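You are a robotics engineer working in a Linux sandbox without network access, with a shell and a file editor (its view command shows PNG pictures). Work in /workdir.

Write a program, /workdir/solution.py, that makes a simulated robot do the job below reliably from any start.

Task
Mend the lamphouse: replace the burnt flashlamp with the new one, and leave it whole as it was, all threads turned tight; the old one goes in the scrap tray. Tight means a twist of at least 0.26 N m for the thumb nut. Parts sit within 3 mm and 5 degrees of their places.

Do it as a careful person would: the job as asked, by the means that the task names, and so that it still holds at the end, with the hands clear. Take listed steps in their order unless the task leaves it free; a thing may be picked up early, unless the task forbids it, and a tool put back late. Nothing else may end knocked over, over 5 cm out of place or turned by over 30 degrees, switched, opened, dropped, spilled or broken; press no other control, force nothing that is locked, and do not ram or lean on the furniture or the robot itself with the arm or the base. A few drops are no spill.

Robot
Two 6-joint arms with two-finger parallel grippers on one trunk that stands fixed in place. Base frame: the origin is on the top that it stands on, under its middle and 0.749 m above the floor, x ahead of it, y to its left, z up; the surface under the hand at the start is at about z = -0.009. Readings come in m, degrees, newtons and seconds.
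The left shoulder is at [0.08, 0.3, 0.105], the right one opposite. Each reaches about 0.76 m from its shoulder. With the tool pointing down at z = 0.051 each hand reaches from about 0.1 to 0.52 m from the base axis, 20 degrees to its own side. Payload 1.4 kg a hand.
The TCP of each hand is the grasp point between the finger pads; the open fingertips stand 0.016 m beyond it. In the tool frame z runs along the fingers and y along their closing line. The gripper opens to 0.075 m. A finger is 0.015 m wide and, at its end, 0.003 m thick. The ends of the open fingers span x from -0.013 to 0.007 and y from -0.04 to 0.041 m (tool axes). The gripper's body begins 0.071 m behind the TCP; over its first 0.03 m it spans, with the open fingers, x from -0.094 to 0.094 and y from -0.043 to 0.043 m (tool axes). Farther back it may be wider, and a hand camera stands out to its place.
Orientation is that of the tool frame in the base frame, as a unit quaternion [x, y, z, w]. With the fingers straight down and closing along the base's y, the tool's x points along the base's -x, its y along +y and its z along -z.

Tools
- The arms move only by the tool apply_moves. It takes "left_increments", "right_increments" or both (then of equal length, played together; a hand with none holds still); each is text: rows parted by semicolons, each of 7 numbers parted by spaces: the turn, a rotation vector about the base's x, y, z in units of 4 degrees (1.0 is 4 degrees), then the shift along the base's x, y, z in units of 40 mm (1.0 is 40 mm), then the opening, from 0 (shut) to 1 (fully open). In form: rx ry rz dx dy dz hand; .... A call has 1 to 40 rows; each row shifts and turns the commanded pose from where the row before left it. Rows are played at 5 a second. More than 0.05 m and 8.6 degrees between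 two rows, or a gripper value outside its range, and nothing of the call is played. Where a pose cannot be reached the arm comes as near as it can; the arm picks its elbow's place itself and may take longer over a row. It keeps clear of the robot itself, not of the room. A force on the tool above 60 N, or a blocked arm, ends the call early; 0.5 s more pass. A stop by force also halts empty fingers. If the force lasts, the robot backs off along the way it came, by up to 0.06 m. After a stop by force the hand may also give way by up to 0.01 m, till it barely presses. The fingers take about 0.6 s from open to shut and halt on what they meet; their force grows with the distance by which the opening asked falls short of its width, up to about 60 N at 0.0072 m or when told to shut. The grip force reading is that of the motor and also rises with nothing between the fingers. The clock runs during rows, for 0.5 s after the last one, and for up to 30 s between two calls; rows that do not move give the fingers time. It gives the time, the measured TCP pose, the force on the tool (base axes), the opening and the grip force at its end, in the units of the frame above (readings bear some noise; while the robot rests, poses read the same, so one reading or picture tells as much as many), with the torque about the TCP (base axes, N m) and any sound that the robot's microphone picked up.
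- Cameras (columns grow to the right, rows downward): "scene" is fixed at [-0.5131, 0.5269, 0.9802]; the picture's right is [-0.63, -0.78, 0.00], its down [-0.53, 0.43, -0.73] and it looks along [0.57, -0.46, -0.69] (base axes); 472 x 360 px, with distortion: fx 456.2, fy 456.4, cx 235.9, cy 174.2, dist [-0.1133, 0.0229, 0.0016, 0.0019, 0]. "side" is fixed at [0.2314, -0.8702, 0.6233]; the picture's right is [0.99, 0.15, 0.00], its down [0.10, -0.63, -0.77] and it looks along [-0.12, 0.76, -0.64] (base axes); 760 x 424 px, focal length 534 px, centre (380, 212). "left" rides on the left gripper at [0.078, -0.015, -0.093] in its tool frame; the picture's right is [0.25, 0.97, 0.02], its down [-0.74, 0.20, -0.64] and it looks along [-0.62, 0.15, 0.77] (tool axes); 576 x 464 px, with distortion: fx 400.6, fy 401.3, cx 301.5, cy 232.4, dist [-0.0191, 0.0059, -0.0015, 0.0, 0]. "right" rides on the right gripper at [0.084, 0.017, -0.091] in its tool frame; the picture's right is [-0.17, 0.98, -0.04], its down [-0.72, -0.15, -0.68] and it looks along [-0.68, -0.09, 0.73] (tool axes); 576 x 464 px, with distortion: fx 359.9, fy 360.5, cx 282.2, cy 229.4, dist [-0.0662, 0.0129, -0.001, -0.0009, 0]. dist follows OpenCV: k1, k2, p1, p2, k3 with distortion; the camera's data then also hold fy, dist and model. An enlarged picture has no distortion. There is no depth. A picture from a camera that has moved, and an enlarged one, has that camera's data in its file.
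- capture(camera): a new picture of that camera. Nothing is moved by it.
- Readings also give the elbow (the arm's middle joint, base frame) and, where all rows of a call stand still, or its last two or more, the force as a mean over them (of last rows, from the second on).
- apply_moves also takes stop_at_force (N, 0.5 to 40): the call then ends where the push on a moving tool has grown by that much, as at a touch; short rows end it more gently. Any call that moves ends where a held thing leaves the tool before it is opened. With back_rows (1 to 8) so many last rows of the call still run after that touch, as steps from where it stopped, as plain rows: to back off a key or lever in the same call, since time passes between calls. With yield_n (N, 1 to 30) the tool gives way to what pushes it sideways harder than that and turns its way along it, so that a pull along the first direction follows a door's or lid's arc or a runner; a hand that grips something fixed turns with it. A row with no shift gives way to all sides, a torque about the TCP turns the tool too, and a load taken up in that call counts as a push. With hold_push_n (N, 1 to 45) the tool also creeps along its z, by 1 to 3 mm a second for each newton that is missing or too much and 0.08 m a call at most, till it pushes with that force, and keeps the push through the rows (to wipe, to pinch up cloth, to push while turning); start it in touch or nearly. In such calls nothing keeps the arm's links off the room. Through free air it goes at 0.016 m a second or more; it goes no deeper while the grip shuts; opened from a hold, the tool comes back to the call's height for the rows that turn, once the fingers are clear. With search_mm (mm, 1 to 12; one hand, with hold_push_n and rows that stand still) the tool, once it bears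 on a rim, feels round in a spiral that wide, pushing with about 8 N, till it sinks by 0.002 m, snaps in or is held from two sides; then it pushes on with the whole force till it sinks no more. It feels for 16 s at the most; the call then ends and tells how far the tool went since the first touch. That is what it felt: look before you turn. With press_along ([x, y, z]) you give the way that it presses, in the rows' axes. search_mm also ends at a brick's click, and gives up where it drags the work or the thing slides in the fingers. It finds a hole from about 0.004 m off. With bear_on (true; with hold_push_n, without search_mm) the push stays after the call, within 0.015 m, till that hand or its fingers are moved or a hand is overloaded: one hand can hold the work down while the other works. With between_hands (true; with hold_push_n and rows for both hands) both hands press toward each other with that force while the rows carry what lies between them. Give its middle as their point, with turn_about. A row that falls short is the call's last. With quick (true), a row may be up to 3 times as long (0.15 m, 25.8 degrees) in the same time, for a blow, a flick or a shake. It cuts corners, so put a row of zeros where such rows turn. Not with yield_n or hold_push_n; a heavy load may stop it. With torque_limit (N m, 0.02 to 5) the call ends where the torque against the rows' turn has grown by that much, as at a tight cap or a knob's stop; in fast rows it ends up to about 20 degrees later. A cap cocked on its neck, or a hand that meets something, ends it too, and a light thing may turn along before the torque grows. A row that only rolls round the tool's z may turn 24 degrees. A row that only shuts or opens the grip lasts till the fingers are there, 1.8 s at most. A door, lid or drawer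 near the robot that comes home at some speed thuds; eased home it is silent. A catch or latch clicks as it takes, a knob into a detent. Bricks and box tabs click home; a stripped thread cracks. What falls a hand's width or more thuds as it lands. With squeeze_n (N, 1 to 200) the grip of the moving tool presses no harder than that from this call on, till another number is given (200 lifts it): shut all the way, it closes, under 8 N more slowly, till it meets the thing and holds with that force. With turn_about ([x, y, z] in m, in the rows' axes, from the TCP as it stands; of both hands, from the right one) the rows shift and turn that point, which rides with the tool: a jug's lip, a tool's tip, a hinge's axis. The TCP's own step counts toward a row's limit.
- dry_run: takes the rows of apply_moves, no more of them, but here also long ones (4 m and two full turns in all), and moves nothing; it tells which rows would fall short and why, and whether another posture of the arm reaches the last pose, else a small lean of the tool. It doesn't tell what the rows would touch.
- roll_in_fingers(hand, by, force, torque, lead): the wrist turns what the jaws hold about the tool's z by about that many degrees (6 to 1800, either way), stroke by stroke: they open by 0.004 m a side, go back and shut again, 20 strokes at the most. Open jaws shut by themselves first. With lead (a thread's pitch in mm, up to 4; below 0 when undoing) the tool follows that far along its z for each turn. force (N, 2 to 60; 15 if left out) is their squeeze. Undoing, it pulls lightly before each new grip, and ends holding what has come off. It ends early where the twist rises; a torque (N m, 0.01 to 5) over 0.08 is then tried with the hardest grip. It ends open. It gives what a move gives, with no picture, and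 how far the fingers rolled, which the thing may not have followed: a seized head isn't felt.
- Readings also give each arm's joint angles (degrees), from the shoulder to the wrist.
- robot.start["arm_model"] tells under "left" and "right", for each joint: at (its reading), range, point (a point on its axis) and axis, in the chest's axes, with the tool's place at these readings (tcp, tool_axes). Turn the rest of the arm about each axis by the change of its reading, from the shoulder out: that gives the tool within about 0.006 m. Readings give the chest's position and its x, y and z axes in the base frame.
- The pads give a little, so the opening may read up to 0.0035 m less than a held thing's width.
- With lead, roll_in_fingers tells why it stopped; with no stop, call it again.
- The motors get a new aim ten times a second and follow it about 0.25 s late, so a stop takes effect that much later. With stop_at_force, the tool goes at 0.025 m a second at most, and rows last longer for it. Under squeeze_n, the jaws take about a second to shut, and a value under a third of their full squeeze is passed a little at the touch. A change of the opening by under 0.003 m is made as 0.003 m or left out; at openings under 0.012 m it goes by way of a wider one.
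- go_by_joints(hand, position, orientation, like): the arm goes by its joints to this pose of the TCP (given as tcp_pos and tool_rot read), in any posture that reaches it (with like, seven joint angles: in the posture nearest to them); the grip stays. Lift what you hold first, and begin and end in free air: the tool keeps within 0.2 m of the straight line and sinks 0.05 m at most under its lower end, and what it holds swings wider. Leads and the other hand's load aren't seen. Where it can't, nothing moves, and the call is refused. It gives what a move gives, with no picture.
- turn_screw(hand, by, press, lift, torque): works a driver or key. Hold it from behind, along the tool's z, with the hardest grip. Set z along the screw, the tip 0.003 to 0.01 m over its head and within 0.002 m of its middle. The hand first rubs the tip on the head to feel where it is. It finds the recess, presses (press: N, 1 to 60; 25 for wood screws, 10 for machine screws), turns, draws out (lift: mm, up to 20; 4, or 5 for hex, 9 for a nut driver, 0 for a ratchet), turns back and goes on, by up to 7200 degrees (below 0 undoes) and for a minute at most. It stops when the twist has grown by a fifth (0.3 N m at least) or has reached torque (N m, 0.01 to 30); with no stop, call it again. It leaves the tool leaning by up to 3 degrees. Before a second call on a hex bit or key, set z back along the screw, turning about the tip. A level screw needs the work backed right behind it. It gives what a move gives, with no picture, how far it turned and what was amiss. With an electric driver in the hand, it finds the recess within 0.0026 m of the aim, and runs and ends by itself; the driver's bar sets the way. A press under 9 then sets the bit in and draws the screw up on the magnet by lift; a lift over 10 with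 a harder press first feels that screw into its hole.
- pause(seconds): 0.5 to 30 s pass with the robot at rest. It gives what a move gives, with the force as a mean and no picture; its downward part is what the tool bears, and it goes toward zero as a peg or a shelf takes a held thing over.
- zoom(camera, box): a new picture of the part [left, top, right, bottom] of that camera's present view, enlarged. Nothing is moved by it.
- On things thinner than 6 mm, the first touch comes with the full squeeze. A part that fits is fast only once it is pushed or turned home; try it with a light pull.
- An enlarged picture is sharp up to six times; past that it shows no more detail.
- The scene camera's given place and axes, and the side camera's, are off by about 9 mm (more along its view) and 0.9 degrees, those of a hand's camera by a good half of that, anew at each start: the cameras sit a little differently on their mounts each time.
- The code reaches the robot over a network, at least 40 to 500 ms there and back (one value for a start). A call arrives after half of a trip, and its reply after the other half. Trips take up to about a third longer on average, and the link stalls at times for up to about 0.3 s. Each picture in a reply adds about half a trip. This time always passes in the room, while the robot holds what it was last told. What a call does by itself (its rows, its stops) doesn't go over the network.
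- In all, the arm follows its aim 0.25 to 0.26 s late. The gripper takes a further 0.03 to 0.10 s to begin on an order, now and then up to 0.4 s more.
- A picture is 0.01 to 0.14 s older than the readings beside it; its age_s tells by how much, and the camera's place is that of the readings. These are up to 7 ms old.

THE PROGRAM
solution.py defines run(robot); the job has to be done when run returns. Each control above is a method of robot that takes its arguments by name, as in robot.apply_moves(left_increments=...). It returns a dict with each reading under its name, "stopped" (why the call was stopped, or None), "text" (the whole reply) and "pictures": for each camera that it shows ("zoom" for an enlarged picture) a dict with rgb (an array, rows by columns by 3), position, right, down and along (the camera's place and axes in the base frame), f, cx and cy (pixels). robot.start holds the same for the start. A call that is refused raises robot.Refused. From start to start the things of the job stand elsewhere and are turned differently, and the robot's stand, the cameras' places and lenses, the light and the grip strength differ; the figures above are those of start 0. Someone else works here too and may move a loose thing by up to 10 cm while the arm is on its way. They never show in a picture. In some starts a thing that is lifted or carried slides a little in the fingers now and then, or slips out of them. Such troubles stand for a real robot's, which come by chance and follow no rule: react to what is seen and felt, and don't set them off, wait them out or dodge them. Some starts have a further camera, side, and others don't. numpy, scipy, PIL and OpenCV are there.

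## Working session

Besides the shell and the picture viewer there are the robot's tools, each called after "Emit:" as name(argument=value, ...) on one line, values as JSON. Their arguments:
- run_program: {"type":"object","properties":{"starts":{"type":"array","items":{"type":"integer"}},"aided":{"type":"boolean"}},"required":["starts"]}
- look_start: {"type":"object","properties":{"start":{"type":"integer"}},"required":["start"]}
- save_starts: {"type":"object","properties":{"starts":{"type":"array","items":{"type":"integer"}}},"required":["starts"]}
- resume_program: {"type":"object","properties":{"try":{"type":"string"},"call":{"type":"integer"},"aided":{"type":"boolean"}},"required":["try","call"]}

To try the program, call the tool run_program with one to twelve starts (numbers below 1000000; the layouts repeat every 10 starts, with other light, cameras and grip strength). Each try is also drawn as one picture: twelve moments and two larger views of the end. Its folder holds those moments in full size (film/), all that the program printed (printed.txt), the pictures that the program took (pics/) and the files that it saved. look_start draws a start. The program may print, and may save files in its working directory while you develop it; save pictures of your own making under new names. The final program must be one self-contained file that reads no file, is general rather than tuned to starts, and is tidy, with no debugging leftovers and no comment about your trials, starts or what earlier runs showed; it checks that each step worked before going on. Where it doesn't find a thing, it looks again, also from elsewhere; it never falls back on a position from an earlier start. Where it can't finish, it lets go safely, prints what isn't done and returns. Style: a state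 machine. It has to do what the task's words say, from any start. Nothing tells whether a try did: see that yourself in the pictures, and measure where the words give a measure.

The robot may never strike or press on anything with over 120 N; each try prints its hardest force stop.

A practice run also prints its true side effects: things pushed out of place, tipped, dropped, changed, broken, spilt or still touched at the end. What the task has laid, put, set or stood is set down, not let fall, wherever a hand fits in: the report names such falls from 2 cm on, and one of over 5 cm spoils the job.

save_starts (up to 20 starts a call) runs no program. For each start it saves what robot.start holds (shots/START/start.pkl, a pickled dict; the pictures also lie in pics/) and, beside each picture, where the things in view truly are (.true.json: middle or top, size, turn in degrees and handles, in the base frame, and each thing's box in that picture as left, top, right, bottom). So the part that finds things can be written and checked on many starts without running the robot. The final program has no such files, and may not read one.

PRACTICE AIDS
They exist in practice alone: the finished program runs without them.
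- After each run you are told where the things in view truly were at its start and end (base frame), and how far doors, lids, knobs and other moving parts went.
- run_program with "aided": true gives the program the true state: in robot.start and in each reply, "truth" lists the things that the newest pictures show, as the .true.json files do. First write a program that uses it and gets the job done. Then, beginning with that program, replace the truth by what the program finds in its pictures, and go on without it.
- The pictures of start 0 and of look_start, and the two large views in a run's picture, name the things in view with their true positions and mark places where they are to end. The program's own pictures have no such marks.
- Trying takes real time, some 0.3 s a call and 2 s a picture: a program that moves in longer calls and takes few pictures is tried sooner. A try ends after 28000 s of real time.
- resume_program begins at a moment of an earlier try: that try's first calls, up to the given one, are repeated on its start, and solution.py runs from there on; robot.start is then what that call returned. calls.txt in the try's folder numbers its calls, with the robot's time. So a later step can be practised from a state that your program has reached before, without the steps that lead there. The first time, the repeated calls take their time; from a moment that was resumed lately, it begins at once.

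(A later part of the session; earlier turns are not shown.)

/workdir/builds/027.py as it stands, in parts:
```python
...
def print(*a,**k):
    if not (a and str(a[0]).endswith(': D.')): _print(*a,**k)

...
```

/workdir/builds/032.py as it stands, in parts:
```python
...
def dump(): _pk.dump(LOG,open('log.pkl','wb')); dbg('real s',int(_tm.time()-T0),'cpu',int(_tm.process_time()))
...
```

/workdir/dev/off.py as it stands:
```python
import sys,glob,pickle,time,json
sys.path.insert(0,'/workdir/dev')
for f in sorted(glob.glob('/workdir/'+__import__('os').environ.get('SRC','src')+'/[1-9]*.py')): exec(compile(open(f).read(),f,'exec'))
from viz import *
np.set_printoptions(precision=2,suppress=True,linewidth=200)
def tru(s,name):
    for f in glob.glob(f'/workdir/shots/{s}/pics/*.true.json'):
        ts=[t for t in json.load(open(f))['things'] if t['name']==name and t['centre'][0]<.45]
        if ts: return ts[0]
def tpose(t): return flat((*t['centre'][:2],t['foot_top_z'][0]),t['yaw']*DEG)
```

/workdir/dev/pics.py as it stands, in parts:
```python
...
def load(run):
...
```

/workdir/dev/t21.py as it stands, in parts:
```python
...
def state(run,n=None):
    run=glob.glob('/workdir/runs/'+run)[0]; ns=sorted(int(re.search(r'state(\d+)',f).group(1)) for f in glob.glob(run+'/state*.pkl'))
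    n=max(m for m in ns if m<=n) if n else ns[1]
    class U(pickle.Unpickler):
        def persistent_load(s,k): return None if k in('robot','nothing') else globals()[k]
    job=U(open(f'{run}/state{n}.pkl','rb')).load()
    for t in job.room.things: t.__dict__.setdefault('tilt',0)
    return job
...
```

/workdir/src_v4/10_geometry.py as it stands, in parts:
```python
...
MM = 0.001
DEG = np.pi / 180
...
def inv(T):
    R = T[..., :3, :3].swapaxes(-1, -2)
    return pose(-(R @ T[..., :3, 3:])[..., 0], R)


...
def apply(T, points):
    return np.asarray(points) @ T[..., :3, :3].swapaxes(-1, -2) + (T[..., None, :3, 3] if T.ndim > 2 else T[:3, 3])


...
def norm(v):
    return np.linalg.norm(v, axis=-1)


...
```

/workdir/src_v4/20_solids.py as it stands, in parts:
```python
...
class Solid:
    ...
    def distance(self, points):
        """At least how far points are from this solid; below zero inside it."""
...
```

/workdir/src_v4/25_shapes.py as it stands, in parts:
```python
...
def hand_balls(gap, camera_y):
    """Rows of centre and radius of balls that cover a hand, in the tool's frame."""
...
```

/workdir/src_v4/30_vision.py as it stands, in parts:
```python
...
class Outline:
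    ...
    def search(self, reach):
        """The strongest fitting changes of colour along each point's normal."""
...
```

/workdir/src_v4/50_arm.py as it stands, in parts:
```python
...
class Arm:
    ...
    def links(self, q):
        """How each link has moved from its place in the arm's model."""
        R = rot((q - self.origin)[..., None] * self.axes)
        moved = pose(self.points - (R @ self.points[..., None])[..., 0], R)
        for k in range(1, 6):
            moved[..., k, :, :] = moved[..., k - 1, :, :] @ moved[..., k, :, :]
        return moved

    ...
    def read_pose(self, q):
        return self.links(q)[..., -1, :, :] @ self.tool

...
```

```bash
cd /workdir; cat src/85_spanner.py src/90_job.py
```

```text
# ----------------------------------------------------------------------------- turning a nut

# Twists in N m. TIGHT lies well over the 0.26 that are asked for, as the joints' friction blurs the readings.
SNUG = 0.18
TIGHT = 0.42
ANGLES = np.arange(0, 360, 5) * DEG


def best_stroke(costs, enough):
    """The worth, beginning and end of a long and easy stroke, given the cost of each of the ANGLES."""
    strokes = [(0, 0, 0)]
    for most in (1.0, 1.5, 2.2, 3.0, 4.5, 6.5, 9.0):
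        for run, in ndimage.find_objects(ndimage.label(np.tile(costs, 2) < most)[0]):
            low, high = run.start * ANGLES[1], (run.stop - 1) * ANGLES[1]
            strokes.append((min(high - low, enough) / (2 + most), low, high))
    return max(strokes, key=lambda stroke: (round(stroke[0], 6), stroke[2] - stroke[1]))


class Spanner:
    """A hand at a nut that sits on its stud. It turns the nut in strokes; angles grow as it is undone.

    A lamphouse that would turn along is held by a helper, or else pressed down with ballast newtons."""

    def __init__(self, hands, nut, lean=0):
        self.hands, self.room, self.nut = hands, hands.room, nut
        self.hold = hands.holds(nut, [lean])[1][0]
        self.costs = {arm: hands.strain(arm, nut, self.hold, nut.pose() @ spin(EZ, ANGLES), self.room.body)
                      for arm in self.room.arms}
        self.arm = self.low = self.high = self.angle = self.helper = self.stood = None
        self.idle, self.ballast, self.lead = [np.array([0.04, 0.11])], 0, np.zeros(6)

    def alone(self):
        """Gives the work to the hand with the best stroke."""
        strokes = [(*best_stroke(self.costs[arm], 210 * DEG), arm) for arm in self.room.arms]
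        _, self.low, self.high, self.arm = max(strokes, key=lambda stroke: stroke[0])
        if self.high - self.low < 24 * DEG:
            raise Trouble(f"no hand can turn the {self.nut.name}")
        return self

    def braced(self, other_nut):
        """Has one hand keep the lamphouse from turning, by the other nut, if there is a stroke beside it."""
        gap, tools, strokes = self.nut.opening() + 0.012, self.tool(ANGLES), []
        helpers = {Spanner(self.hands, other_nut, lean): 0.03 * abs(lean) for lean in (0, -20, 20)}
        for arm, mate in (self.room.arms, self.room.arms[::-1]):
            mine, radii = arm.bulk(arm.solve(np.stack([tools, raised(tools, 0.04)])), gap)
            for helper, toll in helpers.items():
                for k in np.flatnonzero(np.isfinite(helper.costs[mate]))[::2]:
                    theirs, sizes = mate.bulk(mate.solve(helper.tool(ANGLES[k])), gap)
                    apart = (cdist(mine.reshape(-1, 3), theirs) - sizes).min(1).reshape(mine.shape[:3]) - radii
                    crowding = 9 * ramp(apart.min((0, 2)), 0.06, 0.01) ** 2
                    costs = self.costs[arm] + helper.costs[mate][k] + toll + crowding
                    strokes.append((*best_stroke(costs, 60 * DEG), arm, helper, ANGLES[k]))
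        _, self.low, self.high, self.arm, helper, angle = max(strokes, key=lambda stroke: stroke[0], default=[0] * 6)
        if self.high - self.low < 24 * DEG:
            self.ballast = 15
            return self.alone()
        helper.arm = self.room.other(self.arm)
        self.hands.eyes.acquaint(self.arm)
        helper.reach(angle)
        self.helper, self.room.bracing = helper, helper.arm
        return self

    def tool(self, angle):
        return self.nut.pose() @ spin(EZ, angle) @ inv(self.hold)

    def aims(self, end, step):
        angles = np.linspace(self.angle, end, int(abs(end - self.angle) / step) + 2)
        self.angle = end
        return self.arm.trace(self.tool(angles)) + self.arm.sag

    def height(self):
        """How far the nut stands above the clamp plate."""
        return (inv(self.room.body.pose()) @ self.nut.pose())[2, 3] / self.nut.scale() - NUT_Z

    def count(self, angle):
        """Believes that the nut has followed its thread for this angle."""
        self.nut.base = raised(self.nut.base, np.clip(PITCH * angle / TURN, -self.height(), THREAD - self.height()))
        self.nut.doubt((0, 0, 0.3 * abs(angle) / TURN), 0)

    def reach(self, angle):
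        self.hands.use(self.arm)
        self.hands.straddle(self.arm, self.nut, lambda: self.tool(angle))
        self.angle, self.stood = angle, self.room.body.pose()
        self.hands.clasp(self.arm, self.nut)

    def regrip(self, angle):
        """Opens the fingers, turns back to an angle and shuts them again."""
        arm = self.arm
        arm.play([arm.q + arm.sag], self.nut.opening())
        if arm.adrift:
            arm.reaim()
        arm.play(self.aims(angle, 22 * DEG), quick=True)
        if not self.hands.eyes.look(arm, self.nut) and not self.hands.eyes.look(arm, self.nut):
            raise Trouble(f"the {self.nut.name} isn't seen on its stud")
        arm.settle(self.tool(angle), within=1.2 * MM, tries=2)
        self.hands.clasp(arm, self.nut)

    def wind_up(self, sense):
        """Sees to a grip from which the hand can turn that way, and tells how far it can."""
        start, end = (self.low, self.high)[::sense]
        if self.angle is None:
            self.reach(start)
        elif sense * (end - self.angle) < 4 * DEG or self.arm.adrift or not self.hands.holding(self.arm, self.nut):
            self.regrip(start)
        return abs(end - self.angle)

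    def swing(self):
        """How far the lamphouse has turned since the hand came."""
        return offset(self.stood, self.room.body.pose())[5]

    def righting(self):
        """The force with which the hand turns the lamphouse back about the helper."""
        if not self.helper:
            return np.zeros(3)
        across = unit(np.cross((self.nut.pose() - self.helper.nut.pose())[:3, 3], EZ))
        return np.clip(1.2 * self.swing() / DEG, -5, 5) * across

    def turn(self, by, push=0.0, **options):
        """Turns the nut while pressing it down with that force. Tells whether the turn was stopped."""
        start, aims = self.angle, self.aims(self.angle + by, 21 * DEG)
        leads = self.arm.lead_for(self.righting() - push * EZ, q=aims)
        aims, self.lead = aims + leads, leads[-1]
        stopped = self.arm.play(np.vstack([aims[1:], aims[-1]]), quick=True, **options)
        if stopped:
            middle = (self.low + self.high) / 2
            self.angle = middle + rotvec(self.arm.pose() @ inv(self.tool(middle)))[2]
        self.count(self.angle - start)
        return stopped

    def check_stand(self):
        """Looks whether the lamphouse has stood the twist."""
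        seen = any(self.hands.eyes.look(self.arm, self.room.body) for _ in range(2))
        if not seen or abs(self.swing()) > (8 if self.helper else 2.5) * DEG:
            self.room.slippery = True
            self.room.needs_both |= self.ballast > 0
            raise Trouble(f"the lamphouse doesn't stay put as the {self.nut.name} is turned")

    def loosen(self):
        for step in (6 * DEG, 8 * DEG, 12 * DEG, 14 * DEG):
            self.turn(min(self.wind_up(1), step), self.ballast)
            self.check_stand()

    def undo(self):
        """Turns the nut off its thread, and ends holding it above the stud."""
        arm, nut, pull = self.arm, self.nut, 7
        for _ in range(int(14 * TURN / (self.high - self.low))):
            self.turn(self.wind_up(1))
            if self.height() > THREAD - 0.0004 and self.hands.holding(arm, nut):
                on_stud, pull = arm.pose(), min(pull + 1.5 * (self.high - self.low) / TURN, 15)
                if self.hands.draw_up(arm, 0.004, pull):
                    nut.base = raised(nut.base, (arm.pose() - on_stud)[2, 3])
                    self.hands.adopt(arm, nut, spin(EZ, self.angle), self.hold)
                    nut.haunts = [(self.room.body, nut.seat)]
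                    self.hands.draw_up(arm, nut.entry + 0.002, pull + 3)
                    self.hands.check_hold(arm)
                    return
        raise Trouble(f"the {nut.name} doesn't come off")

    def torques(self):
        """The twist against tightening, as it is read and as the wrist's lag tells it."""
        lag = self.arm.q + self.lead - self.arm.aim
        return np.array([self.arm.twist, (Arm.STIFFNESS * lag * self.arm.axes[:, 2])[5]])

    def twist(self):
        """The twist beyond that of a nut that runs freely."""
        return np.mean(self.torques() - np.median(self.idle, 0))

    def run_down(self, height):
        """Runs the nut down its thread till it stands that high above the clamp plate, or meets resistance."""
        for _ in range(int(11 * TURN / (self.high - self.low))):
            stroke = self.wind_up(-1)
            by = np.clip((self.height() - height) / PITCH * TURN, 2 * DEG, stroke)
            if self.turn(-by, push=2, torque_limit=0.2) or self.height() < height + 0.0001:
                return

    def draw_to(self, wanted):
        """Turns the nut on in small steps till the twist is as wanted, or nearly so where things slip.

        Tells how far that was, and the twist."""
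        twists, turned = [SNUG], 0
        while len(twists) < 100 and (np.array(twists) > 0.28).sum() < 30:
            bearing_down = max(twists[-2:]) > 0.1
            step = min(self.wind_up(-1), (5 if bearing_down else 12) * DEG)
            self.turn(-step, self.ballast * bearing_down)
            twists, turned = twists + [self.twist()], turned + step
            if twists[-1] < 0.14 and not bearing_down:
                self.idle.append(self.torques())
            self.check_stand()
            enough = min(wanted, 0.36) if self.ballast or (np.array(twists) > 0.28).sum() > 12 else wanted
            confirmed = len(twists) > 2 and twists[-2] > enough - 0.1
            if twists[-1] > (enough if confirmed else wanted + 0.15):
                return turned, twists[-1]
        raise Trouble(f"the {self.nut.name} doesn't get tight")

    def let_go(self):
        """Takes the hands off, and tells how high the nut is seen to stand."""
        eyes = self.hands.eyes
        self.hands.release(self.arm, self.nut)
        self.nut.doubt((0, 0, 0.5), 0)
        seen = eyes.look(self.arm, self.nut)
        if self.helper:
            self.room.rest(self.arm)
            self.room.bracing = None
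            self.helper.let_go()
        if not (seen or eyes.inspect(self.arm, self.nut)):
            raise Trouble(f"the {self.nut.name} isn't seen on its stud")
        return self.height()


# ----------------------------------------------------------------------------- the job

class Job:
    """The state machine. A state does one step, checks it and names the next state."""

    TRIES = 5
    STATES = [
        ("find the things", lambda job, room: job.survey()),
        ("loosen the first thumb nut", lambda job, room: job.loosen(room.nuts[0])),
        ("loosen the second thumb nut", lambda job, room: job.loosen(room.nuts[1])),
        ("take off the second thumb nut", lambda job, room: job.take_off(room.nuts[1])),
        ("take off the first thumb nut", lambda job, room: job.take_off(room.nuts[0])),
        ("lift off the clamp plate", lambda job, room: job.lift_off(room.plate)),
        ("lift off the reflector hood", lambda job, room: job.lift_off(room.hood)),
        ("lay the burnt flashlamp in the scrap tray", lambda job, room: job.scrap()),
        ("fit the new flashlamp", lambda job, room: job.fit(room.new_lamp)),
        ("fit the reflector hood", lambda job, room: job.fit(room.hood)),
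        ("fit the clamp plate", lambda job, room: job.fit(room.plate)),
        ("screw on the first thumb nut", lambda job, room: job.screw_on(room.nuts[0])),
        ("screw on the second thumb nut", lambda job, room: job.screw_on(room.nuts[1])),
        ("draw the second thumb nut snug", lambda job, room: job.tighten(room.nuts[1], SNUG)),
        ("tighten the first thumb nut", lambda job, room: job.tighten(room.nuts[0], TIGHT)),
        ("tighten the second thumb nut", lambda job, room: job.tighten(room.nuts[1], TIGHT)),
        ("try both thumb nuts again", lambda job, room: job.try_nuts()),
        ("look the work over", lambda job, room: job.look_over()),
        ("take the hands away", lambda job, room: job.withdraw()),
    ]

    def __init__(self, robot):
        self.robot, self.room = robot, Room(robot)
        self.eyes = Eyes(self.room)
        self.hands = Hands(self.room, self.eyes)
        self.state, self.failures, self.twists, self.home = 0, 0, {}, None

    def survey(self):
        room = self.room
        for part in (room.old_lamp, room.hood, room.plate):
            part.put(room.body, part.seat, IN_SEAT)
        for nut in room.nuts:
            nut.put(room.body, raised(nut.seat, 0.0004 - THREAD), spread((0.1, 0.1, 0.8), 0.2))
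        room.new_lamp.put(room.cradle, pose(CRADLE_Z * EZ), spread((1.5, 0.7, 0.3), (0.2, 0.2, 0.8)))
        self.eyes.survey()
        self.home = room.body.pose()
        for part in (room.plate, room.hood):
            self.hands.book(part)

    def set_straight(self, inward=0.0):
        """Has the lamphouse stand about as it did at first, or by so much nearer to the robot's middle."""
        goal = pose(-inward * np.sign(self.home[1, 3]) * EY) @ self.home
        for _ in range(3):
            astray = offset(self.room.body.pose(), goal) * (1, 1, 0, 0, 0, 1)
            if norm(astray / (spread(22, 10) if self.failures < 3 else spread(38, 22))) < 1:
                return
            self.hands.shove(astray)
        raise Trouble("the lamphouse doesn't slide to its place")

    def spanner(self, nut):
        """A hand for twisting a nut hard; the other one helps if the lamphouse has proved to slide."""
        if not self.room.slippery:
            return Spanner(self.hands, nut).alone()
        self.set_straight(0.04 * self.room.needs_both)
        first, second = self.room.nuts
        return Spanner(self.hands, nut).braced(second if nut is first else first)

    def loosen(self, nut):
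        spanner = self.spanner(nut)
        spanner.loosen()
        spanner.let_go()

    def take_off(self, nut):
        if nut.parent is self.room.body:
            Spanner(self.hands, nut).alone().undo()
        self.lift_off(nut)

    def lift_off(self, part):
        if part.parent is not self.room.belief:
            self.hands.bring(part, self.room.belief, *self.hands.parking(part))

    def scrap(self):
        if self.room.old_lamp.parent is not self.room.tray:
            along, askew, end = combinations([-0.008, 0, 0.008], np.arange(-20, 21, 10) * DEG, [0, np.pi])
            self.hands.bring(self.room.old_lamp, self.room.tray, flat(np.outer(along, EX) + TRAY_Z * EZ, askew + end),
                             40 * np.abs(along) + np.abs(askew))

    def seated(self, part):
        """Whether a part is believed to lie in its place, which for a nut is anywhere on its thread."""
        if part.parent is not self.room.body:
            return False
        miss = np.abs(offset(self.room.body.spot(part.seat @ part.turns), part.pose())).min(0)
        if part in self.room.nuts:
            return (miss < spread((2, 2, 7.5), (5, 5, 180))).all()
        return (miss < spread(2.9, (180 if part is self.room.new_lamp else 4, 2.3, 3))).all()

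    def fit(self, part):
        if not self.seated(part):
            self.hands.bring(part, self.room.body, part.seat @ part.turns)
        if not self.seated(part):
            raise Trouble(f"the {part.name} doesn't sit right")

    def screw_on(self, nut):
        """Leaves a nut a little short of the clamp plate, which one tight nut would tip over the hood's end."""
        self.fit(nut)
        spanner = Spanner(self.hands, nut).alone()
        spanner.run_down(0.0013)
        if spanner.height() > 0.003:
            spanner.undo()
            raise Trouble(f"the {nut.name} doesn't take the thread")
        spanner.let_go()

    def tighten(self, nut, twist):
        """Tells how far the nut had to be turned."""
        spanner = self.spanner(nut)
        turned, self.twists[nut] = spanner.draw_to(twist)
        if spanner.let_go() > 0.002:
            raise Trouble(f"the {nut.name} doesn't bear on the clamp plate")
        return turned

    def try_nuts(self):
        """Goes from nut to nut till they give no more, since tightening the one can ease the other."""
        for count, nut in enumerate(3 * self.room.nuts):
            if self.tighten(nut, TIGHT) < 28 * DEG and count:
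                return
        raise Trouble("the thumb nuts keep giving")

    def look_over(self):
        for part in (self.room.old_lamp, self.room.plate):
            self.hands.refind(self.eyes.nearest_arm(part.pose()[:3, 3]), part)
        self.set_straight()
        for part in (self.room.plate, *self.room.nuts):
            if not self.seated(part):
                raise Trouble(f"the {part.name} doesn't sit right")

    def withdraw(self):
        for arm in self.room.arms:
            self.room.rest(arm)

    def raise_hands(self):
        """Takes the hands up. After a second failure, it has them set aside what they hold."""
        self.room.bracing = None
        for arm in self.room.arms:
            if arm.held and not self.hands.holding(arm, arm.held):
                self.hands.seek(arm)
            else:
                self.hands.back_off(arm)
            if arm.held and self.failures > 1:
                self.hands.set_aside(arm)

    def empty_hands(self):
        for arm in self.room.arms:
            if arm.held:
                self.hands.abandon(arm)

    def recover(self):
        """Gets the hands clear, and finds again what has got lost."""
        self.raise_hands()
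        for thing in self.room.things:
            if thing.parent is None and thing.mark:
                self.eyes.find(thing)

    def attempt(self, name, action):
        """Tells whether an action went well."""
        try:
            action()
            return True
        except (Trouble, self.robot.Refused) as trouble:
            print(f"While trying to {name}: {trouble}.")
            self.hands.mishaps.append((self.room.working, self.room.working.q))
            return False

    def step(self):
        name, action = self.STATES[self.state]
        ready = not self.failures or self.attempt("get ready again", self.recover)
        if ready and self.attempt(name, lambda: action(self, self.room)):
            self.state, self.failures = self.state + 1, 0
        else:
            self.failures += 1

    def give_up(self):
        for action in (self.raise_hands, self.empty_hands, self.withdraw):
            any(self.attempt("let go safely", action) for _ in range(2))
        print("Not done: " + "; ".join(name for name, _ in self.STATES[self.state:-1]) + ".")

    def run(self):
        while self.state < len(self.STATES) and self.failures < self.TRIES:
            self.step()
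        if self.failures:
            self.give_up()
        else:
            print("The lamphouse is mended. The thumb nuts took {:.2f} and {:.2f} N m.".format(*self.twists.values()))


def run(robot):
    Job(robot).run()
```

```bash
cd /workdir; sed -n 425,475p runs/032_start92/dbg.txt | cut -c1-260
```

```text
[402 630s]    ~fit left 0.69 z=1.6 d=2.1mm/0.3 | house=0.69/137
[403 630s]    ~fit left 0.71 z=0.8 d=0.2mm/0.1 | house=0.71/139
[403 630s]    ~fit left 0.00 z=0.0 d=0.0mm/0.0 | 
[403 630s]    ~fit left 0.84 z=1.4 d=0.4mm/0.1 | tray=0.91/4 hlamp=0.80/9
[403 630s]    ~fit left 0.34 z=1.6 d=0.7mm/0.1 | aflet=0.34/11
[403 630s]   inspect L lamphouse
[403 630s]    take_vantage L
[403 630s]     rest R
[403 630s]     go L
[407 637s]    ~fit left 0.93 z=1.3 d=0.7mm/0.2 | house=0.93/137
[408 637s]    ~fit left 0.92 z=0.6 d=0.2mm/0.1 | house=0.92/137
[408 637s]    ~fit left 0.79 z=2.0 d=0.6mm/0.2 | radle=0.97/15 hlamp=0.50/10
[408 637s]    ~fit left 0.00 z=0.0 d=0.0mm/0.0 | 
[408 637s]    ~fit left 0.51 z=2.0 d=0.4mm/0.1 | aflet=0.51/13
[408 637s]  pick L new_flashlamp
[408 637s]   straddle L new_flashlamp
[408 637s]    approach L new_flashlamp
[408 637s]     go L
[411 646s]      REFUSED go_by_joints it found no way there; nothing moved
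[412 646s]     ~fit left 0.78 z=2.9 d=1.1mm/0.1 | radle=0.87/51 hlamp=0.70/49
[414 648s]    ~fit left 0.79 z=1.4 d=0.2mm/0.1 | radle=0.88/60 hlamp=0.67/48
[415 650s]    settle L ->  [ 0.2  1.  -0.3 -0.3  0.5  0.6]
[417 652s]    ~fit left 0.84 z=1.6 d=0.3mm/0.0 | radle=0.87/68 hlamp=0.78/45
[418 653s]     ! apply_moves {'left hand out of reach, approached as far as the arm can': "row 1 (row 1: the arm would meet the robot's body; short by 0.004 m and 0.0 degrees)"}
[418 653s]     TROUBLE the left hand was stopped: out of reach
[418 653s] ERR aflet [ 5 -2  2] tray [-1 -2  2] radle [ 4 -2  3] house [ 3 -1  3] hlamp [-1 -2  2] hlamp [ 4 -1  3] hood [-2 -2  2] plate [-2 -6  3] nut [-4 -6  3] nut [-3 -4  3]
[418 653s] ===== 8 fit the new flashlamp failures 1 scale 1.046
[418 653s] back_off L
[420 654s]  ! dry_run {'left hand would fall short': "row 2, 3, 4, 5, 6, 7 (row 2: the arm would meet the robot's body; short by 0.005 m and 0.0 degrees; no clear posture reaches the last pose from here; it does with the tool turned by [-10.0, 8.0, -8.
[420 654s]  rest L
[420 654s]   go L
[424 662s] back_off R
[425 664s] bring new_flashlamp lamphouse
[425 664s]  rest R
[425 664s]  acquaint L
[425 664s]  pick L new_flashlamp
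[425 664s]   straddle L new_flashlamp
[425 664s]    approach L new_flashlamp
[425 664s]     go L
[428 671s]      REFUSED go_by_joints it found no way there; nothing moved
[429 671s]     ~fit left 0.76 z=1.0 d=0.3mm/0.1 | radle=0.87/52 hlamp=0.66/48
[430 673s]    ! apply_moves {'left hand out of reach, approached as far as the arm can': "row 2 (row 2: the arm would meet the robot's body; short by 0.008 m and 0.0 degrees)"}
[430 673s]    TROUBLE the left hand was stopped: out of reach
[430 673s] ERR aflet [ 5 -2  2] tray [-1 -2  2] radle [ 4 -2  3] house [ 2 -1  3] hlamp [-1 -2  2] hlamp [ 4 -1  3] hood [-2 -2  2] plate [-2 -6  3] nut [-4 -6  3] nut [-3 -4  3]
[430 673s] ===== 8 fit the new flashlamp failures 2 scale 1.046
[430 673s] back_off L
[433 676s]  ! apply_moves {'left hand out of reach, approached as far as the arm can': "row 1 (row 1: the arm would meet the robot's body; short by 0.004 m and 0.0 degrees)"}
[433 676s]  TROUBLE the left hand was stopped: out of reach
[433 676s] ERR aflet [ 5 -2  2] tray [-1 -2  2] radle [ 4 -2  3] house [ 2 -1  3] hlamp [-1 -2  2] hlamp [ 4 -1  3] hood [-2 -2  2] plate [-2 -6  3] nut [-4 -6  3] nut [-3 -4  3]
[433 676s] ===== 8 fit the new flashlamp failures 3 scale 1.046
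[433 676s] back_off L
```

```bash
cd /workdir; cat dev/hooks.py | head -120; cat dev/t21.py dev/t23.py; cat dev/fake.py | head -120; grep -n "def stand_shape" -A22 src/25_shapes.py; grep -n "def hand_balls" -A25 src/25_shapes.py
```

```text
# ---- dev hooks
import pickle as _pk, time as _tm, os as _os, zlib as _zl, base64 as _b64, traceback as _tb, functools as _ft
np.set_printoptions(precision=1,suppress=True,linewidth=200)
LOG=[]; DBG=open(_os.environ.get('DBG','dbg.txt'),'w'); NCALL=[0]; T0=_tm.time(); SIM=[0]; DEPTH=[0]; JOB=[None]; BLOB=None; STOP=None; OVERLAY=[None]
def dbg(*a):
    print(f'[{NCALL[0]} {SIM[0]:.0f}s]'+' '*DEPTH[0],*a,file=DBG,flush=True)
def _slim(r):
    r=dict(r); r.pop('text',None)
    if r.get('pictures'): r['pictures']={c:{k:v for k,v in d.items() if k!='rgb'} for c,d in r['pictures'].items()}
    return r
class Rec:
    def __init__(s,robot):
        s.r=robot; s.start=robot.start; s.Refused=robot.Refused; s.last=dict(robot.start); LOG.append(('start',{},_slim(robot.start)))
    def __getattr__(s,name):
        if name.startswith('__'): raise AttributeError(name)
        def f(**kw):
            try: r=getattr(s.r,name)(**kw)
            except s.Refused as e:
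                NCALL[0]+=1; dbg('REFUSED',name,e); LOG.append((name,kw,{'refused':str(e)})); raise
            NCALL[0]+=1; LOG.append((name,kw,_slim(r))); s.last.update(r); SIM[0]=r.get('time_s',SIM[0])
            odd={k:v for k,v in r.items() if not k.startswith(('left_','right_','chest','truth','text','pictures','time_s','taken')) and v and 'joints allow' not in k}
            if odd and not (name=='dry_run' and not any('short' in k for k in odd)): dbg('!',name,str(odd)[:230])
            return r
        return f
def dump(): _pk.dump(LOG,open('log.pkl','wb')); dbg('real s',int(_tm.time()-T0),'cpu',int(_tm.process_time()))
def truth(robot,name): return [t for t in robot.last.get('truth',[]) if t['name']==name]
def _name(a):
    if isinstance(a,Arm): return a.side[0].upper()
    if isinstance(a,Thing): return a.name.replace(' ','_')
    if isinstance(a,Belief): return 'table'
    if isinstance(a,(bool,np.bool_)): return str(a)
    if isinstance(a,(float,int,np.floating)): return '%.4g'%a
    return ''
def _trace(cls,*names,after=None):
    for n in names:
        raw=cls.__dict__[n]; fn=raw.__func__ if isinstance(raw,staticmethod) else raw
        def w(*a,_fn=fn,_n=n,**k):
            if not after: dbg(_n,*[x for x in map(_name,a) if x])
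            DEPTH[0]+=1
            try: r=_fn(*a,**k)
            except Trouble as e:
                if not getattr(e,'told',0): dbg('TROUBLE',e); e.told=1
                raise
            finally: DEPTH[0]-=1
            if after: dbg(_n,*[x for x in map(_name,a) if x],'->',_name(r),after(r,*a,**k))
            return r
        setattr(cls,n,staticmethod(w) if isinstance(raw,staticmethod) else w)
_mm=lambda d:np.round(d/spread(1,1),1)
_match=Belief.match
def _m(self,picture,camera,things,screens,within):
    m=_match(self,picture,camera,things,screens,within)
    tag=' '.join(f'{t.name.split()[-1][-5:]}={m.share(t):.2f}/{m.count(t)[1].sum():.0f}' for t in things if m.count(t)[1].sum()>0)
    d=np.zeros(6) if m.x is None else offset(inv(things[0].pose())@camera.pose()@pose((0,0,.13)),inv(things[0].pose(m.x))@camera.pose(m.x)@pose((0,0,.13)))/spread(1,1)
    dbg(f'~fit {camera.name} {m.share():.2f} z={m.surprise:.1f} d={np.linalg.norm(d[:3]):.1f}mm/{np.linalg.norm(d[3:]):.1f} |',tag)
    if OVERLAY[0]: OVERLAY[0](picture,m,tag)
    elif m.x is not None and not _os.environ.get('DBG'):
        d=picture.__dict__.setdefault('fits',{}); key=things[0].name
        if key not in d or m.merit()>d[key][0]+3:
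            d[key]=(m.merit(),[(o.pixels,o.support()) for o in m.lines if o.count],tag); im=np.clip(picture.rgb,0,255).astype(np.uint8)
            for _,ls,_ in d.values():
                for px,su in ls:
                    for p,v in zip(px,su): cv2.circle(im,tuple(int(round(x*8)) for x in p),6,(0,255,0) if v>0.2 else (255,0,255),-1,cv2.LINE_AA,3)
            cv2.putText(im,f'{NCALL[0]} '+' '.join(v[2] for v in d.values()),(3,12),0,0.38,(255,255,0),1)
            cv2.imwrite(f'o{NCALL[0]:04d}{camera.name[0]}.jpg',im[:,:,::-1],[cv2.IMWRITE_JPEG_QUALITY,85])
    return m
Belief.match=_m
_trace(Eyes,'overview','inspect','acquaint','find','survey','take_vantage')
_trace(Eyes,'spot',after=lambda r,s,v,t,*a:(t.pose()[:3,3]/MM,round(bearing(t.pose()[:,0])/DEG)) if r else '')
_trace(Room,'go','rest')
_trace(Hands,'approach','refind','straddle','pick','lay','insert','release','back_off','place','bring','set_aside')
_trace(Hands,'clasp',after=lambda r,s,a,p:'gap %.1f of %.1f'%(a.gap/MM,p.width*p.scale()/MM))
_trace(Hands,'adopt',after=lambda r,s,a,p,t,h:f'hold {_mm(offset(spin(EX,np.pi),a.hold()))} q {a.q/DEG}')
_trace(Hands,'draw_up',after=lambda r,s,a,*x,**k:'push %.1f'%a.push())
_trace(Hands,'touch_down',after=lambda r,a,t:f'push {a.push():.1f} off {_mm(offset(t,a.pose()))}')
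_trace(Hands,'wriggle',after=lambda r,a,*x,**k:f'z {a.pose()[2,3]/MM:.1f}')
_trace(Arm,'settle',after=lambda r,a,t,**k:_mm(offset(t,a.pose())))
_trace(Spanner,'undo','run_down','draw_to','regrip','loosen')
_trace(Spanner,'let_go',after=lambda r,s:'')
def _body(rb):
    return ['TRUE %s %s tilt %s'%(np.round(np.array(t['centre'][:2])/MM),t['yaw'],t['tilt']) for t in truth(rb,'lamphouse body')]
_trace(Spanner,'check_stand',after=lambda r,s:'swing %.1f %s'%(s.swing()/DEG,_body(s.arm.robot)))
_trace(Hands,'drag',after=lambda r,a,t:f'off {_mm(offset(t,a.pose()))} lead {(a.aim-a.q-a.sag)/DEG}')
_trace(Job,'set_straight',after=lambda r,j,*a:f'off {_mm(offset(j.home,j.room.body.pose()))} {_body(j.robot)}')
_trace(Hands,'shove','seek','tip_back','let_sink','abandon')
def _tr(t,rb):
    ts=truth(rb,TRUE.get(t.name,t.name)); c=apply(t.pose(),t.middle())
    b=min(ts,key=lambda u:norm(u['centre']-c)) if ts else None
    return f"tilt {t.tilt/DEG:.0f} at {np.round(c/MM)}"+(f" TRUE tilt {b['tilt']} d {np.round((c-b['centre'])/MM)}" if b else '')
_trace(Eyes,'study',after=lambda r,s,a,t:_tr(t,a.robot))
_trace(Eyes,'propped',after=lambda r,s,a,t,p:'pitch %.0f roll %.0f'%tuple(np.arcsin(t.pose()[2,:2])/DEG))
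_trace(Spanner,'alone','braced',after=lambda r,s,*a:f'{s.arm.side} {s.low/DEG:.0f}..{s.high/DEG:.0f}')
_trace(Spanner,'turn',after=lambda r,s,*a,**k:f'{r} angle {s.angle/DEG:.0f} h {s.height()/MM:.2f} tw {s.twist():.2f} ({s.torques()[0]:.2f} {s.torques()[1]:.2f}) gap {s.arm.gap/MM:.1f} off {_mm(offset(s.tool(s.angle),s.arm.pose()))[:5]} F {np.array(s.arm.robot.last[s.arm.side+"_force"]).round().astype(int)}')
class _P(_pk.Pickler):
    def persistent_id(s,o):
        if isinstance(o,Rec): return 'robot'
        if isinstance(o,np.ndarray) and o.ndim==3 and o.dtype==np.float32 and o.size>1e5: return 'nothing'
        if isinstance(o,type) and globals().get(o.__name__) is o and o.__module__==Belief.__module__: return o.__name__
def save_state(obj,name):
    with open(name,'wb') as f: _P(f).dump(obj)
def load_state(robot,raw):
    import io
    class U(_pk.Unpickler):
        def persistent_load(s,k): return robot if k=='robot' else None if k=='nothing' else globals()[k]
    return U(io.BytesIO(raw)).load()
TRUE={'lamphouse':'lamphouse body','first thumb nut':'thumb nut','second thumb nut':'thumb nut'}
def compare(job):
    out=[]
    for t in job.room.known([job.room.stand]):
        c=apply(t.placed(),np.mean(t.solid.bounds(),0)); ts=truth(job.robot,TRUE.get(t.name,t.name))
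        if ts:
            b=min(ts,key=lambda u:norm(u['centre']-c)); out.append('%s %s'%(t.name.split()[-1][-5:],np.round((c-b['centre'])/MM).astype(int))+(' tilt%d'%b['tilt'] if b['tilt'] and 'flash' not in t.name else ''))
    if out: dbg('ERR',' '.join(out))
class _Stop(BaseException): pass
_step=Job.step
def _s(self):
    if STOP is not None and self.state>=STOP: raise _Stop
    DEPTH[0]=0; compare(self); dbg('=====',self.state,self.STATES[self.state][0],'failures',self.failures,'scale %.3f'%self.room.body.scale())
    if not _os.environ.get('DBG'): save_state(self,f'state{NCALL[0]}.pkl')
    return _step(self)
Job.step=_s
from off import *
import re,io
def state(run,n=None):
    run=glob.glob('/workdir/runs/'+run)[0]; ns=sorted(int(re.search(r'state(\d+)',f).group(1)) for f in glob.glob(run+'/state*.pkl'))
    n=max(m for m in ns if m<=n) if n else ns[1]
    class U(pickle.Unpickler):
        def persistent_load(s,k): return None if k in('robot','nothing') else globals()[k]
    job=U(open(f'{run}/state{n}.pkl','rb')).load()
    for t in job.room.things: t.__dict__.setdefault('tilt',0)
    return job
if __name__=='__main__':
    p=Picture(pickle.load(open('/workdir/shots/4/start.pkl','rb'))['pictures']['side'])
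    def at(px,z):
        r=p.given[:3,:3]@p.rays(np.array(px,float))[0]; o=p.given[:3,3]; return o+r*(z-o[2])/r[2]
    Lf=state('020_start54').room.leaflet.pose(); print(Lf)
    for name,px,z in (('top',(667,276),.257),('bottom',(618,389),.0),('box a',(530,338),.08),('box b',(560,327),.08)):
        q=at(px,z); print(name,q,apply(inv(Lf),q))
    for k in range(10):
        j=state('020_start5%d'%k); T=inv(j.room.leaflet.pose())
        print(k,'R base',apply(T,(.06,-.3,0))[:2],'L base',apply(T,(.06,.3,0))[:2],'tray',apply(T,j.room.tray.pose()[:3,3])[:2],'cradle',apply(T,j.room.cradle.pose()[:3,3])[:2],'body',apply(T,j.room.body.pose()[:3,3])[:2],'mast',T[:2,3])
    j=state('025_start49',406); a=j.room.arms[1]; T=inv(j.room.leaflet.pose())
    for q in ([-52.7, 2.1, 92.8, 47.5, 80.6, -16.9],[-53.5, 0.8, 95.6, 39.0, 78.2, -14.8],[-62.9, 4.7, 92.4, 89.8, 85.9, -82.0]):
        c,r=a.bulk(np.array(q)*DEG); c=apply(T,c); k=np.argmax(c[:,0]+r); print('tcp',apply(T,a.pose(q=np.array(q)*DEG)[:3,3]),'farthest',c[k],r[k])
import sys; sys.path.insert(0,'/workdir/dev')
from fake import *
def setup(k):
    rb=Fake(k); job=Job(rb); R=job.room; B=R.belief; L,sc=layout(k); B.x[R.body.size]=sc-1
    Eyes.survey=lambda s:None; Hands.book=lambda s,p:None; job.survey()
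    for t,n in {R.body:'lamphouse body',R.leaflet:'leaflet',R.tray:'scrap tray',R.cradle:'lamp cradle'}.items(): t.put(B,L[n],ANYWHERE)
    return job
if __name__=='__main__':
  for k in (1,):
    job=setup(k); R=job.room; b0=R.body.base; print(b0)
    for d in ((0,0),(0,-.02),(0,-.04),(0,-.06),(.02,-.04)):
        R.body.base=pose((*d,0))@b0
        for nut in R.nuts:
            s=Spanner(job.hands,nut)
            for a in R.arms: print(d,nut.name[:3],a.side[0],''.join('.' if not np.isfinite(c) else str(min(int(c),9)) for c in s.costs[a]))
# kinematic fake: no physics, eyes replaced by truth; tests planning only
from off import *
import traceback,os,off
if os.environ.get('HOOKS'): os.environ['DBG']='/tmp/fakedbg'; exec(open('/workdir/dev/hooks.py').read(),off.__dict__)
class Fake:
    class Refused(Exception): pass
    def __init__(s,k): s.start=pickle.load(open(f'/workdir/shots/{k}/start.pkl','rb')); s.t=0; s.calls=0; s.last=s.start
    def capture(s,camera): return {'pictures':s.start['pictures']}
    def go_by_joints(s,**k): return s.start
def layout(k,move=None,rng=None):
    L={}
    for n in ('lamphouse body','leaflet','scrap tray','lamp cradle'):
        t=next((t for t in (tru(k%10+10*j,n) for j in range(4)) if t),None)
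        L[n]=flat((*t['centre'][:2],0),(wrap(t['yaw']*DEG+np.pi/2,np.pi)-np.pi/2))
        if n=='lamphouse body': sc=t['size'][0]/.23
    return L,sc
def trial(k,move=None,seed=0,verbose=True):
    rb=Fake(k); job=Job(rb); R=job.room; B=R.belief; L,sc=layout(k); B.x[R.body.size]=sc-1; B.random=np.random.default_rng(seed); rng=B.random
    stats={'minclear':1,'rows':0}; paths=[]; notes=[]
    def play(self,aims,gaps=None,**o):
        aims=self.within_limits(np.array(aims),.6*DEG); gaps=np.broadcast_to(self.asked if gaps is None else gaps,len(aims))
        T=self.read_pose(np.vstack([self.aim,aims])); d=offset(T[:-1],T[1:]); f=3 if o.get('quick') else 1
        assert norm(d[:,:3]).max()<.05*f and norm(d[:,3:]).max()<8.6*DEG*f,(norm(d[:,:3]).max(),norm(d[:,3:]).max()/DEG)
        paths.append(T[:,:3,3]); self.aim=self.q=aims[-1]; self.asked=gaps[-1]; self.gap=self.asked if self.asked else self.wide; self.solid=finger_shape(self.gap); rb.t+=.2*len(aims)+.7
    Arm.reaim=lambda s:setattr(s,"adrift",False); Arm.play=play; Arm.refuses=lambda s,p:False; Arm.wide=0
    def clasp(s,arm,part): arm.wide=part.width*sc; arm.grip(0)
    Hands.clasp=clasp
    def td(arm,target): arm.move(target); return 0
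    Hands.touch_down=staticmethod(td)
    Spanner.twist=lambda s,readings=1: (s.height()<1e-5)*.6
    Eyes.look=lambda s,*a,**k: True
    def glance(s,arm): s.bare=R.outside(CHART,R.things)<0 if hasattr(R,"outside") else R.among_things()
    Eyes.glance=glance; Eyes.measure_fingers=lambda s,a:None
    View.__init__=lambda s,*a:None
    ov=Eyes.__dict__.get('_ov',Eyes.overview); Eyes._ov=ov
    Eyes.overview=lambda s: ov(s)[:0]
    names={R.body:'lamphouse body',R.leaflet:'leaflet',R.tray:'scrap tray',R.cradle:'lamp cradle'}
    def spot(s,views,thing,wrong=()):
        thing.put(B,L[names[thing]],ANYWHERE)
        if thing is R.cradle and move:
            th=getattr(R,move); b0=th.base
            for _ in range(100):
                th.base=pose(rot(EZ*rng.uniform(0,TURN))[0]*rng.uniform(.06,.1))@b0@spin(EZ,rng.uniform(-.3,.3))
                if all(o.distance(th.rim()).min()>.015 for o in R.known(R.pile(th))) and th.base[0,3]>.1: break
            else: th.base=b0
        return True
    Eyes.spot=spot
    go=Room.__dict__.get('_go',Room.go); Room._go=go
    rt=Room.__dict__.get('_rt',Room.route); Room._rt=rt
    def route(s,arm,goal,margin):
        t0=time.time(); p=rt(s,arm,goal,margin); c=s.clearance(arm,p).min(); stats['minclear']=min(stats['minclear'],c); stats['rows']+=len(p)
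        if c<.004 or time.time()-t0>2 or len(p)>60: notes.append('route %s c=%.0f rows=%d %.1fs'%(arm.side,c*1000,len(p),time.time()-t0))
        return p
    Room.route=route
    pk=Hands.__dict__.get('_pk',Hands.pick); Hands._pk=pk
    def pick(s,arm,part,turn,hold): notes.append('%s:%s%.0f'%(part.name.split()[-1][-5:],arm.side[0].upper(),np.arcsin(hold[2,0])/DEG)); pk(s,arm,part,turn,hold)
    Hands.pick=pick
    un=Spanner.__dict__.get('_un',Spanner.undo); Spanner._un=un
    def undo(s): notes.append('stroke%s%.0f'%(s.arm.side[0].upper(),(s.high-s.low)/DEG)); un(s)
    Spanner.undo=undo
    br=Spanner.__dict__.get('_br',Spanner.braced); Spanner._br=br
    def brace(s,n):
        br(s,n)
        if not s.helper: return s
        a,ra=s.arm.bulk(s.arm.solve(s.tool(np.linspace(s.low,s.high,9))),.04); b,rb_=s.helper.arm.bulk(s.helper.arm.q)
        notes.append('brace%s%.0f/%.0fmm'%(s.arm.side[0].upper(),(s.high-s.low)/DEG,min((cdist(x,b)-rb_-ra[:,None]).min() for x in a)/MM))
        return s
    Spanner.braced=brace; R.slippery=bool(os.environ.get('SLIP'))
    t0=time.time(); im=np.full((325,650,3),255,np.uint8); px=lambda p:np.int32(np.stack([(.65-p[...,1])*500,(.55-p[...,0])*500],-1)); ok='ok'
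    def snap():
        im[cv2.resize(job.eyes.bare[::-1,::-1].astype(np.uint8),(650,325))>0]=225
        for th in R.known([R.stand]): cv2.polylines(im,[cv2.convexHull(px(th.rim()))],True,(0,0,0))
        for a in R.arms: cv2.circle(im,tuple(px(a.base).tolist()),20,(0,0,0))
    for name,f in job.STATES:
        try: f(job,R)
        except Trouble as e: ok='FAIL %s: %s'%(name,e); snap(); break
        if 'scrap' in name: snap()
    for p in paths: cv2.polylines(im,[px(p)],False,(255,120,120))
    cv2.putText(im,f'{k} {move}',(3,14),0,.5,(0,0,200))
    print(k,move,seed,ok,'sim %.0fs cpu %.0fs'%(rb.t,time.time()-t0),'clear %.0f'%(stats['minclear']*1000),'rows',stats['rows'],' '.join(notes),flush=True)
    return im
if __name__=='__main__':
    mv=None if sys.argv[1]=='-' else sys.argv[1]
    sheet([trial(k%40,mv,k) for k in map(int,sys.argv[2:])],3,'/workdir/view/m.png')
123:def stand_shape():
124-    """The robot's own mast and the feet of its arms, in the base frame."""
125-    stand = Solid().rod((0, 0, -10), (0, 0, 50), 55, HAND, 0).rod((0, 0, 50), (0, 0, 115), 50, HAND, 0)
126-    stand.hull([(x + back, y, z) for x in (-24, 32) for y in (-28, 28) for back, z in ((0, 90), (-170, 600))], HAND)
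127-    for y in (-300, 300):
128-        stand.box((22, 98), (y - 102, y + 102), (-10, 26), HAND, 0).rod((60, y, 26), (60, y, 140), 42, HAND, 0)
129-    return stand
130-
131-
132-def finger_shape(gap):
133-    """Both fingers and the rail above them, in the tool's frame."""
134-    sections = [(16, 7.4, -2.5, -0.83, 1.65, 0), (14, 7.7, -5.8, -0.83, 2.08, 0),
135-                (-11, 8.5, -27.3, -0.2, 6.32, 0.44), (-51.2, 9.6, -64.3, 2.92, 22.94, 1.43)]
136-    fingers, half = Solid(), gap / 2 / MM
137-    for side in (-1, 1):
138-        end, tip, waist, root = [[(front, side * (half + inner), z), (front - bevel, side * (half + outer), z),
139-                                  (back, side * (half + outer), z), (back, side * (half + inner), z)]
140-                                 for z, front, back, inner, outer, bevel in sections]
141-        fingers.taper(end, tip, HAND, end=1).taper(tip, waist, HAND).taper(waist, root, HAND, 0.5)
142-        fingers.box((-105, 10.6), (side * half, side * (half + 24)), (-61, -51), HAND, 0)
143-    return fingers.box((-95, 9), (-45, 45), (-80, -55), HAND, 0)
144-
145-
146:def hand_balls(gap, camera_y):
147-    """Rows of centre and radius of balls that cover a hand, in the tool's frame."""
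148-    half = gap / 2 / MM
149-    finger = [(3, 1, 17, 3.2), (-7, 1, 15, 3.2), (3, 1, 6, 5), (-10, 1, 6, 5), (3, 3, -8, 6), (-10, 3, -8, 6),
150-              (-22, 3, -8, 6), (0, 7, -28, 10), (-20, 7, -28, 10), (-38, 7, -28, 10),
151-              (-2, 12, -56, 17), (-32, 12, -56, 17), (-62, 12, -56, 17), (-93, 12, -58, 17)]
152-    balls = [(x, side * (half + y), z, radius) for side in (-1, 1) for x, y, z, radius in finger]
153-    balls += [(x, y, -80, 28) for x in (-75, -42, -10) for y in (-22, 22)]
154-    balls += [(-44, 0, -120, 40), (-44, 0, -160, 40), (35, camera_y / MM / 2, -115, 20), (88, camera_y / MM, -102, 24)]
155-    return np.array(balls) * MM
156-
157-
```

```bash
cd /workdir/dev; cat > t24.py <<'E'
from t21 import *
np.set_printoptions(precision=1,suppress=True,linewidth=220)
ev=[];free=[]
for d in sorted(glob.glob('/workdir/runs/0[1-9]*')):
    try: L=pickle.load(open(d+'/log.pkl','rb'))
    except Exception as e: continue
    st=L[0][2]
    for i,(n,kw,r) in enumerate(L):
        for side in('left','right'):
            ks=[k for k in r if k.startswith(side+' hand out of reach')]
            if ks and side+'_joint angles' in r:
                ev.append((d.split('/')[-1],i,side,np.delete(r[side+'_joint angles'],2),r[side+'_finger_gap'],r[ks[0]]))
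            elif n=='apply_moves' and side+'_increments' in kw and side+'_joint angles' in r:
                free.append((d.split('/')[-1],i,side,np.delete(r[side+'_joint angles'],2),r[side+'_finger_gap']))
pickle.dump((ev,free),open('/workdir/data/selfcol.pkl','wb'))
print(len(ev),len(free))
last=None
for e in ev:
    if last and last[0]==e[0] and np.abs(last[3]-e[3]).max()<6: continue
    last=e; print(e[0],e[1],e[2],e[3],e[4],re.search(r': (.*)',e[5]).group(1)[:90])
E
python3 t24.py | tail -70
```

```text
10 71085
014_start3 118 left [ 91.6  40.7  73.1  65.7  90.8 -32.7] 0.0279 the arm would meet the robot's body; short by 0.003 m and 1.0 degrees)
017_start17 107 left [  86.9  -38.5  142.8   69.7  106.4 -109.4] 0.0435 the arm would meet the robot's body; short by 0.004 m and 0.0 degrees)
020_start62 599 right [  57.4  -25.8  149.9   55.1   89.3 -109.9] 0.0439 the arm would meet the robot's body; short by 0.004 m and 1.0 degrees)
030_start81 364 left [ 21.8 -28.8 139.3  69.1  93.3  75.6] 0.0427 the arm would meet the robot's body; short by 0.005 m and 2.0 degrees)
032_start101 1093 left [ 40.4 -33.1 145.8  66.6  94.1 -84.1] 0.0629 the arm would meet the robot's body; short by 0.004 m and 0.0 degrees)
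032_start101 1106 left [  16.   -29.7  142.7   71.5   78.9 -109. ] 0.0629 the arm would meet the robot's body; short by 0.004 m and 0.0 degrees)
032_start102 411 left [-15.3 -31.4 144.3  68.3  55.  -62.8] 0.0255 the arm would meet the robot's body; short by 0.007 m and 0.0 degrees)
032_start92 418 left [-15.2 -29.4 151.1  59.8  55.  -61.9] 0.025 the arm would meet the robot's body; short by 0.004 m and 0.0 degrees)
032_start92 430 left [-15.1 -31.4 145.1  67.2  55.8 -61.8] 0.026 the arm would meet the robot's body; short by 0.008 m and 0.0 degrees)
```

```bash
cd /workdir/dev; cat > t25.py <<'E'
from t21 import *
np.set_printoptions(precision=0,suppress=True,linewidth=220)
ev,free=pickle.load(open('/workdir/data/selfcol.pkl','rb'))
for e in ev:
    try: j=state(e[0],e[1])
    except Exception as x: j=state('032_start92',418)
    a=j.room.arms[e[2]=='right']; q=e[3]*DEG
    T=a.read_pose(q); b=hand_balls(e[4],a.camera.mount[1,3]); c=apply(T,b[:,:3])
    L=a.links(q); sh,el=apply(L[1],a.points[1:3]); bone=el-sh
    t=np.clip((c-sh)@bone/(bone@bone),0,1); d=norm(c-sh-t[:,None]*bone)-b[:,3]; k=d.argmin()
    s=j.room.stand.distance(c)-b[:,3]; m=s.argmin()
    print(e[0],e[1],e[2][0],'tcp-base',(T[:3,3]-a.base)/MM,'| bone',b[k]/MM,'d %.0f t %.2f'%(d[k]/MM,t[k]),'in link',(apply(inv(L[1]),c[k])-a.points[1])/MM,'| stand',b[m]/MM,'%.0f'%(s[m]/MM),(c[m]-a.base)/MM)
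print(a.points/MM,a.origin/DEG,a.axes)
E
python3 t25.py
```

```text
014_start3 118 l tcp-base [  15. -406.   21.] | bone [  88.  -11. -102.   24.] d 204 t 0.80 in link [236.  60. 195.] | stand [-10. -22. -80.  28.] 30 [ -10. -401.  101.]
017_start17 107 l tcp-base [  94. -141.   90.] | bone [-93. -34. -58.  17.] d 44 t 0.00 in link [ 51.  11. -31.] | stand [-93. -34. -58.  17.] 20 [  1. -80. 117.]
020_start62 599 r tcp-base [119. 113.  14.] | bone [-75.  22. -80.  28.] d 68 t 0.00 in link [ 54.   8. -79.] | stand [-62.  34. -56.  17.] 25 [52. 93. 70.]
030_start81 364 l tcp-base [112. -80.  64.] | bone [ -2.  33. -56.  17.] d 70 t 0.00 in link [ 77. -27. -32.] | stand [ 3. 24. -8.  6.] 47 [ 91. -69.  72.]
032_start101 1093 l tcp-base [130. -38.  50.] | bone [-32. -43. -56.  17.] d 48 t 0.00 in link [ 49.  15. -40.] | stand [-32. -43. -56.  17.] 26 [ 73. -42. 103.]
032_start101 1106 l tcp-base [130. -28.  48.] | bone [-62. -43. -56.  17.] d 46 t 0.00 in link [ 53. -25. -22.] | stand [-62. -43. -56.  17.] 23 [ 67. -44. 116.]
032_start102 411 l tcp-base [120. -33.  58.] | bone [  88.  -11. -102.   24.] d 43 t 0.00 in link [ 28.  55. -25.] | stand [  88.  -11. -102.   24.] 14 [ 41.  68. 101.]
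032_start92 418 l tcp-base [117. -34.  25.] | bone [  88.  -17. -102.   24.] d 44 t 0.00 in link [  5.  52. -44.] | stand [  88.  -17. -102.   24.] 5 [33. 63. 71.]
032_start92 430 l tcp-base [119. -32.  54.] | bone [  88.  -17. -102.   24.] d 38 t 0.00 in link [ 22.  53. -22.] | stand [  88.  -17. -102.   24.] 8 [ 35.  65. 100.]
032_start92 433 l tcp-base [117. -32.  54.] | bone [  88.  -17. -102.   24.] d 37 t 0.00 in link [ 22.  53. -21.] | stand [  88.  -17. -102.   24.] 7 [ 34.  64. 100.]
[[ 60. 300.  64.]
 [ 80. 300. 105.]
 [100. 300. 368.]
 [352. 297. 375.]
 [391. 297. 300.]
 [350. 297. 265.]] [ 1.  4. 98. 79. 90.  1.] [[ 0.  0. -1.]
 [ 0.  1.  0.]
 [ 0.  1.  0.]
 [ 0.  1.  0.]
 [ 1. -0. -0.]
 [ 0.  0.  1.]]
```

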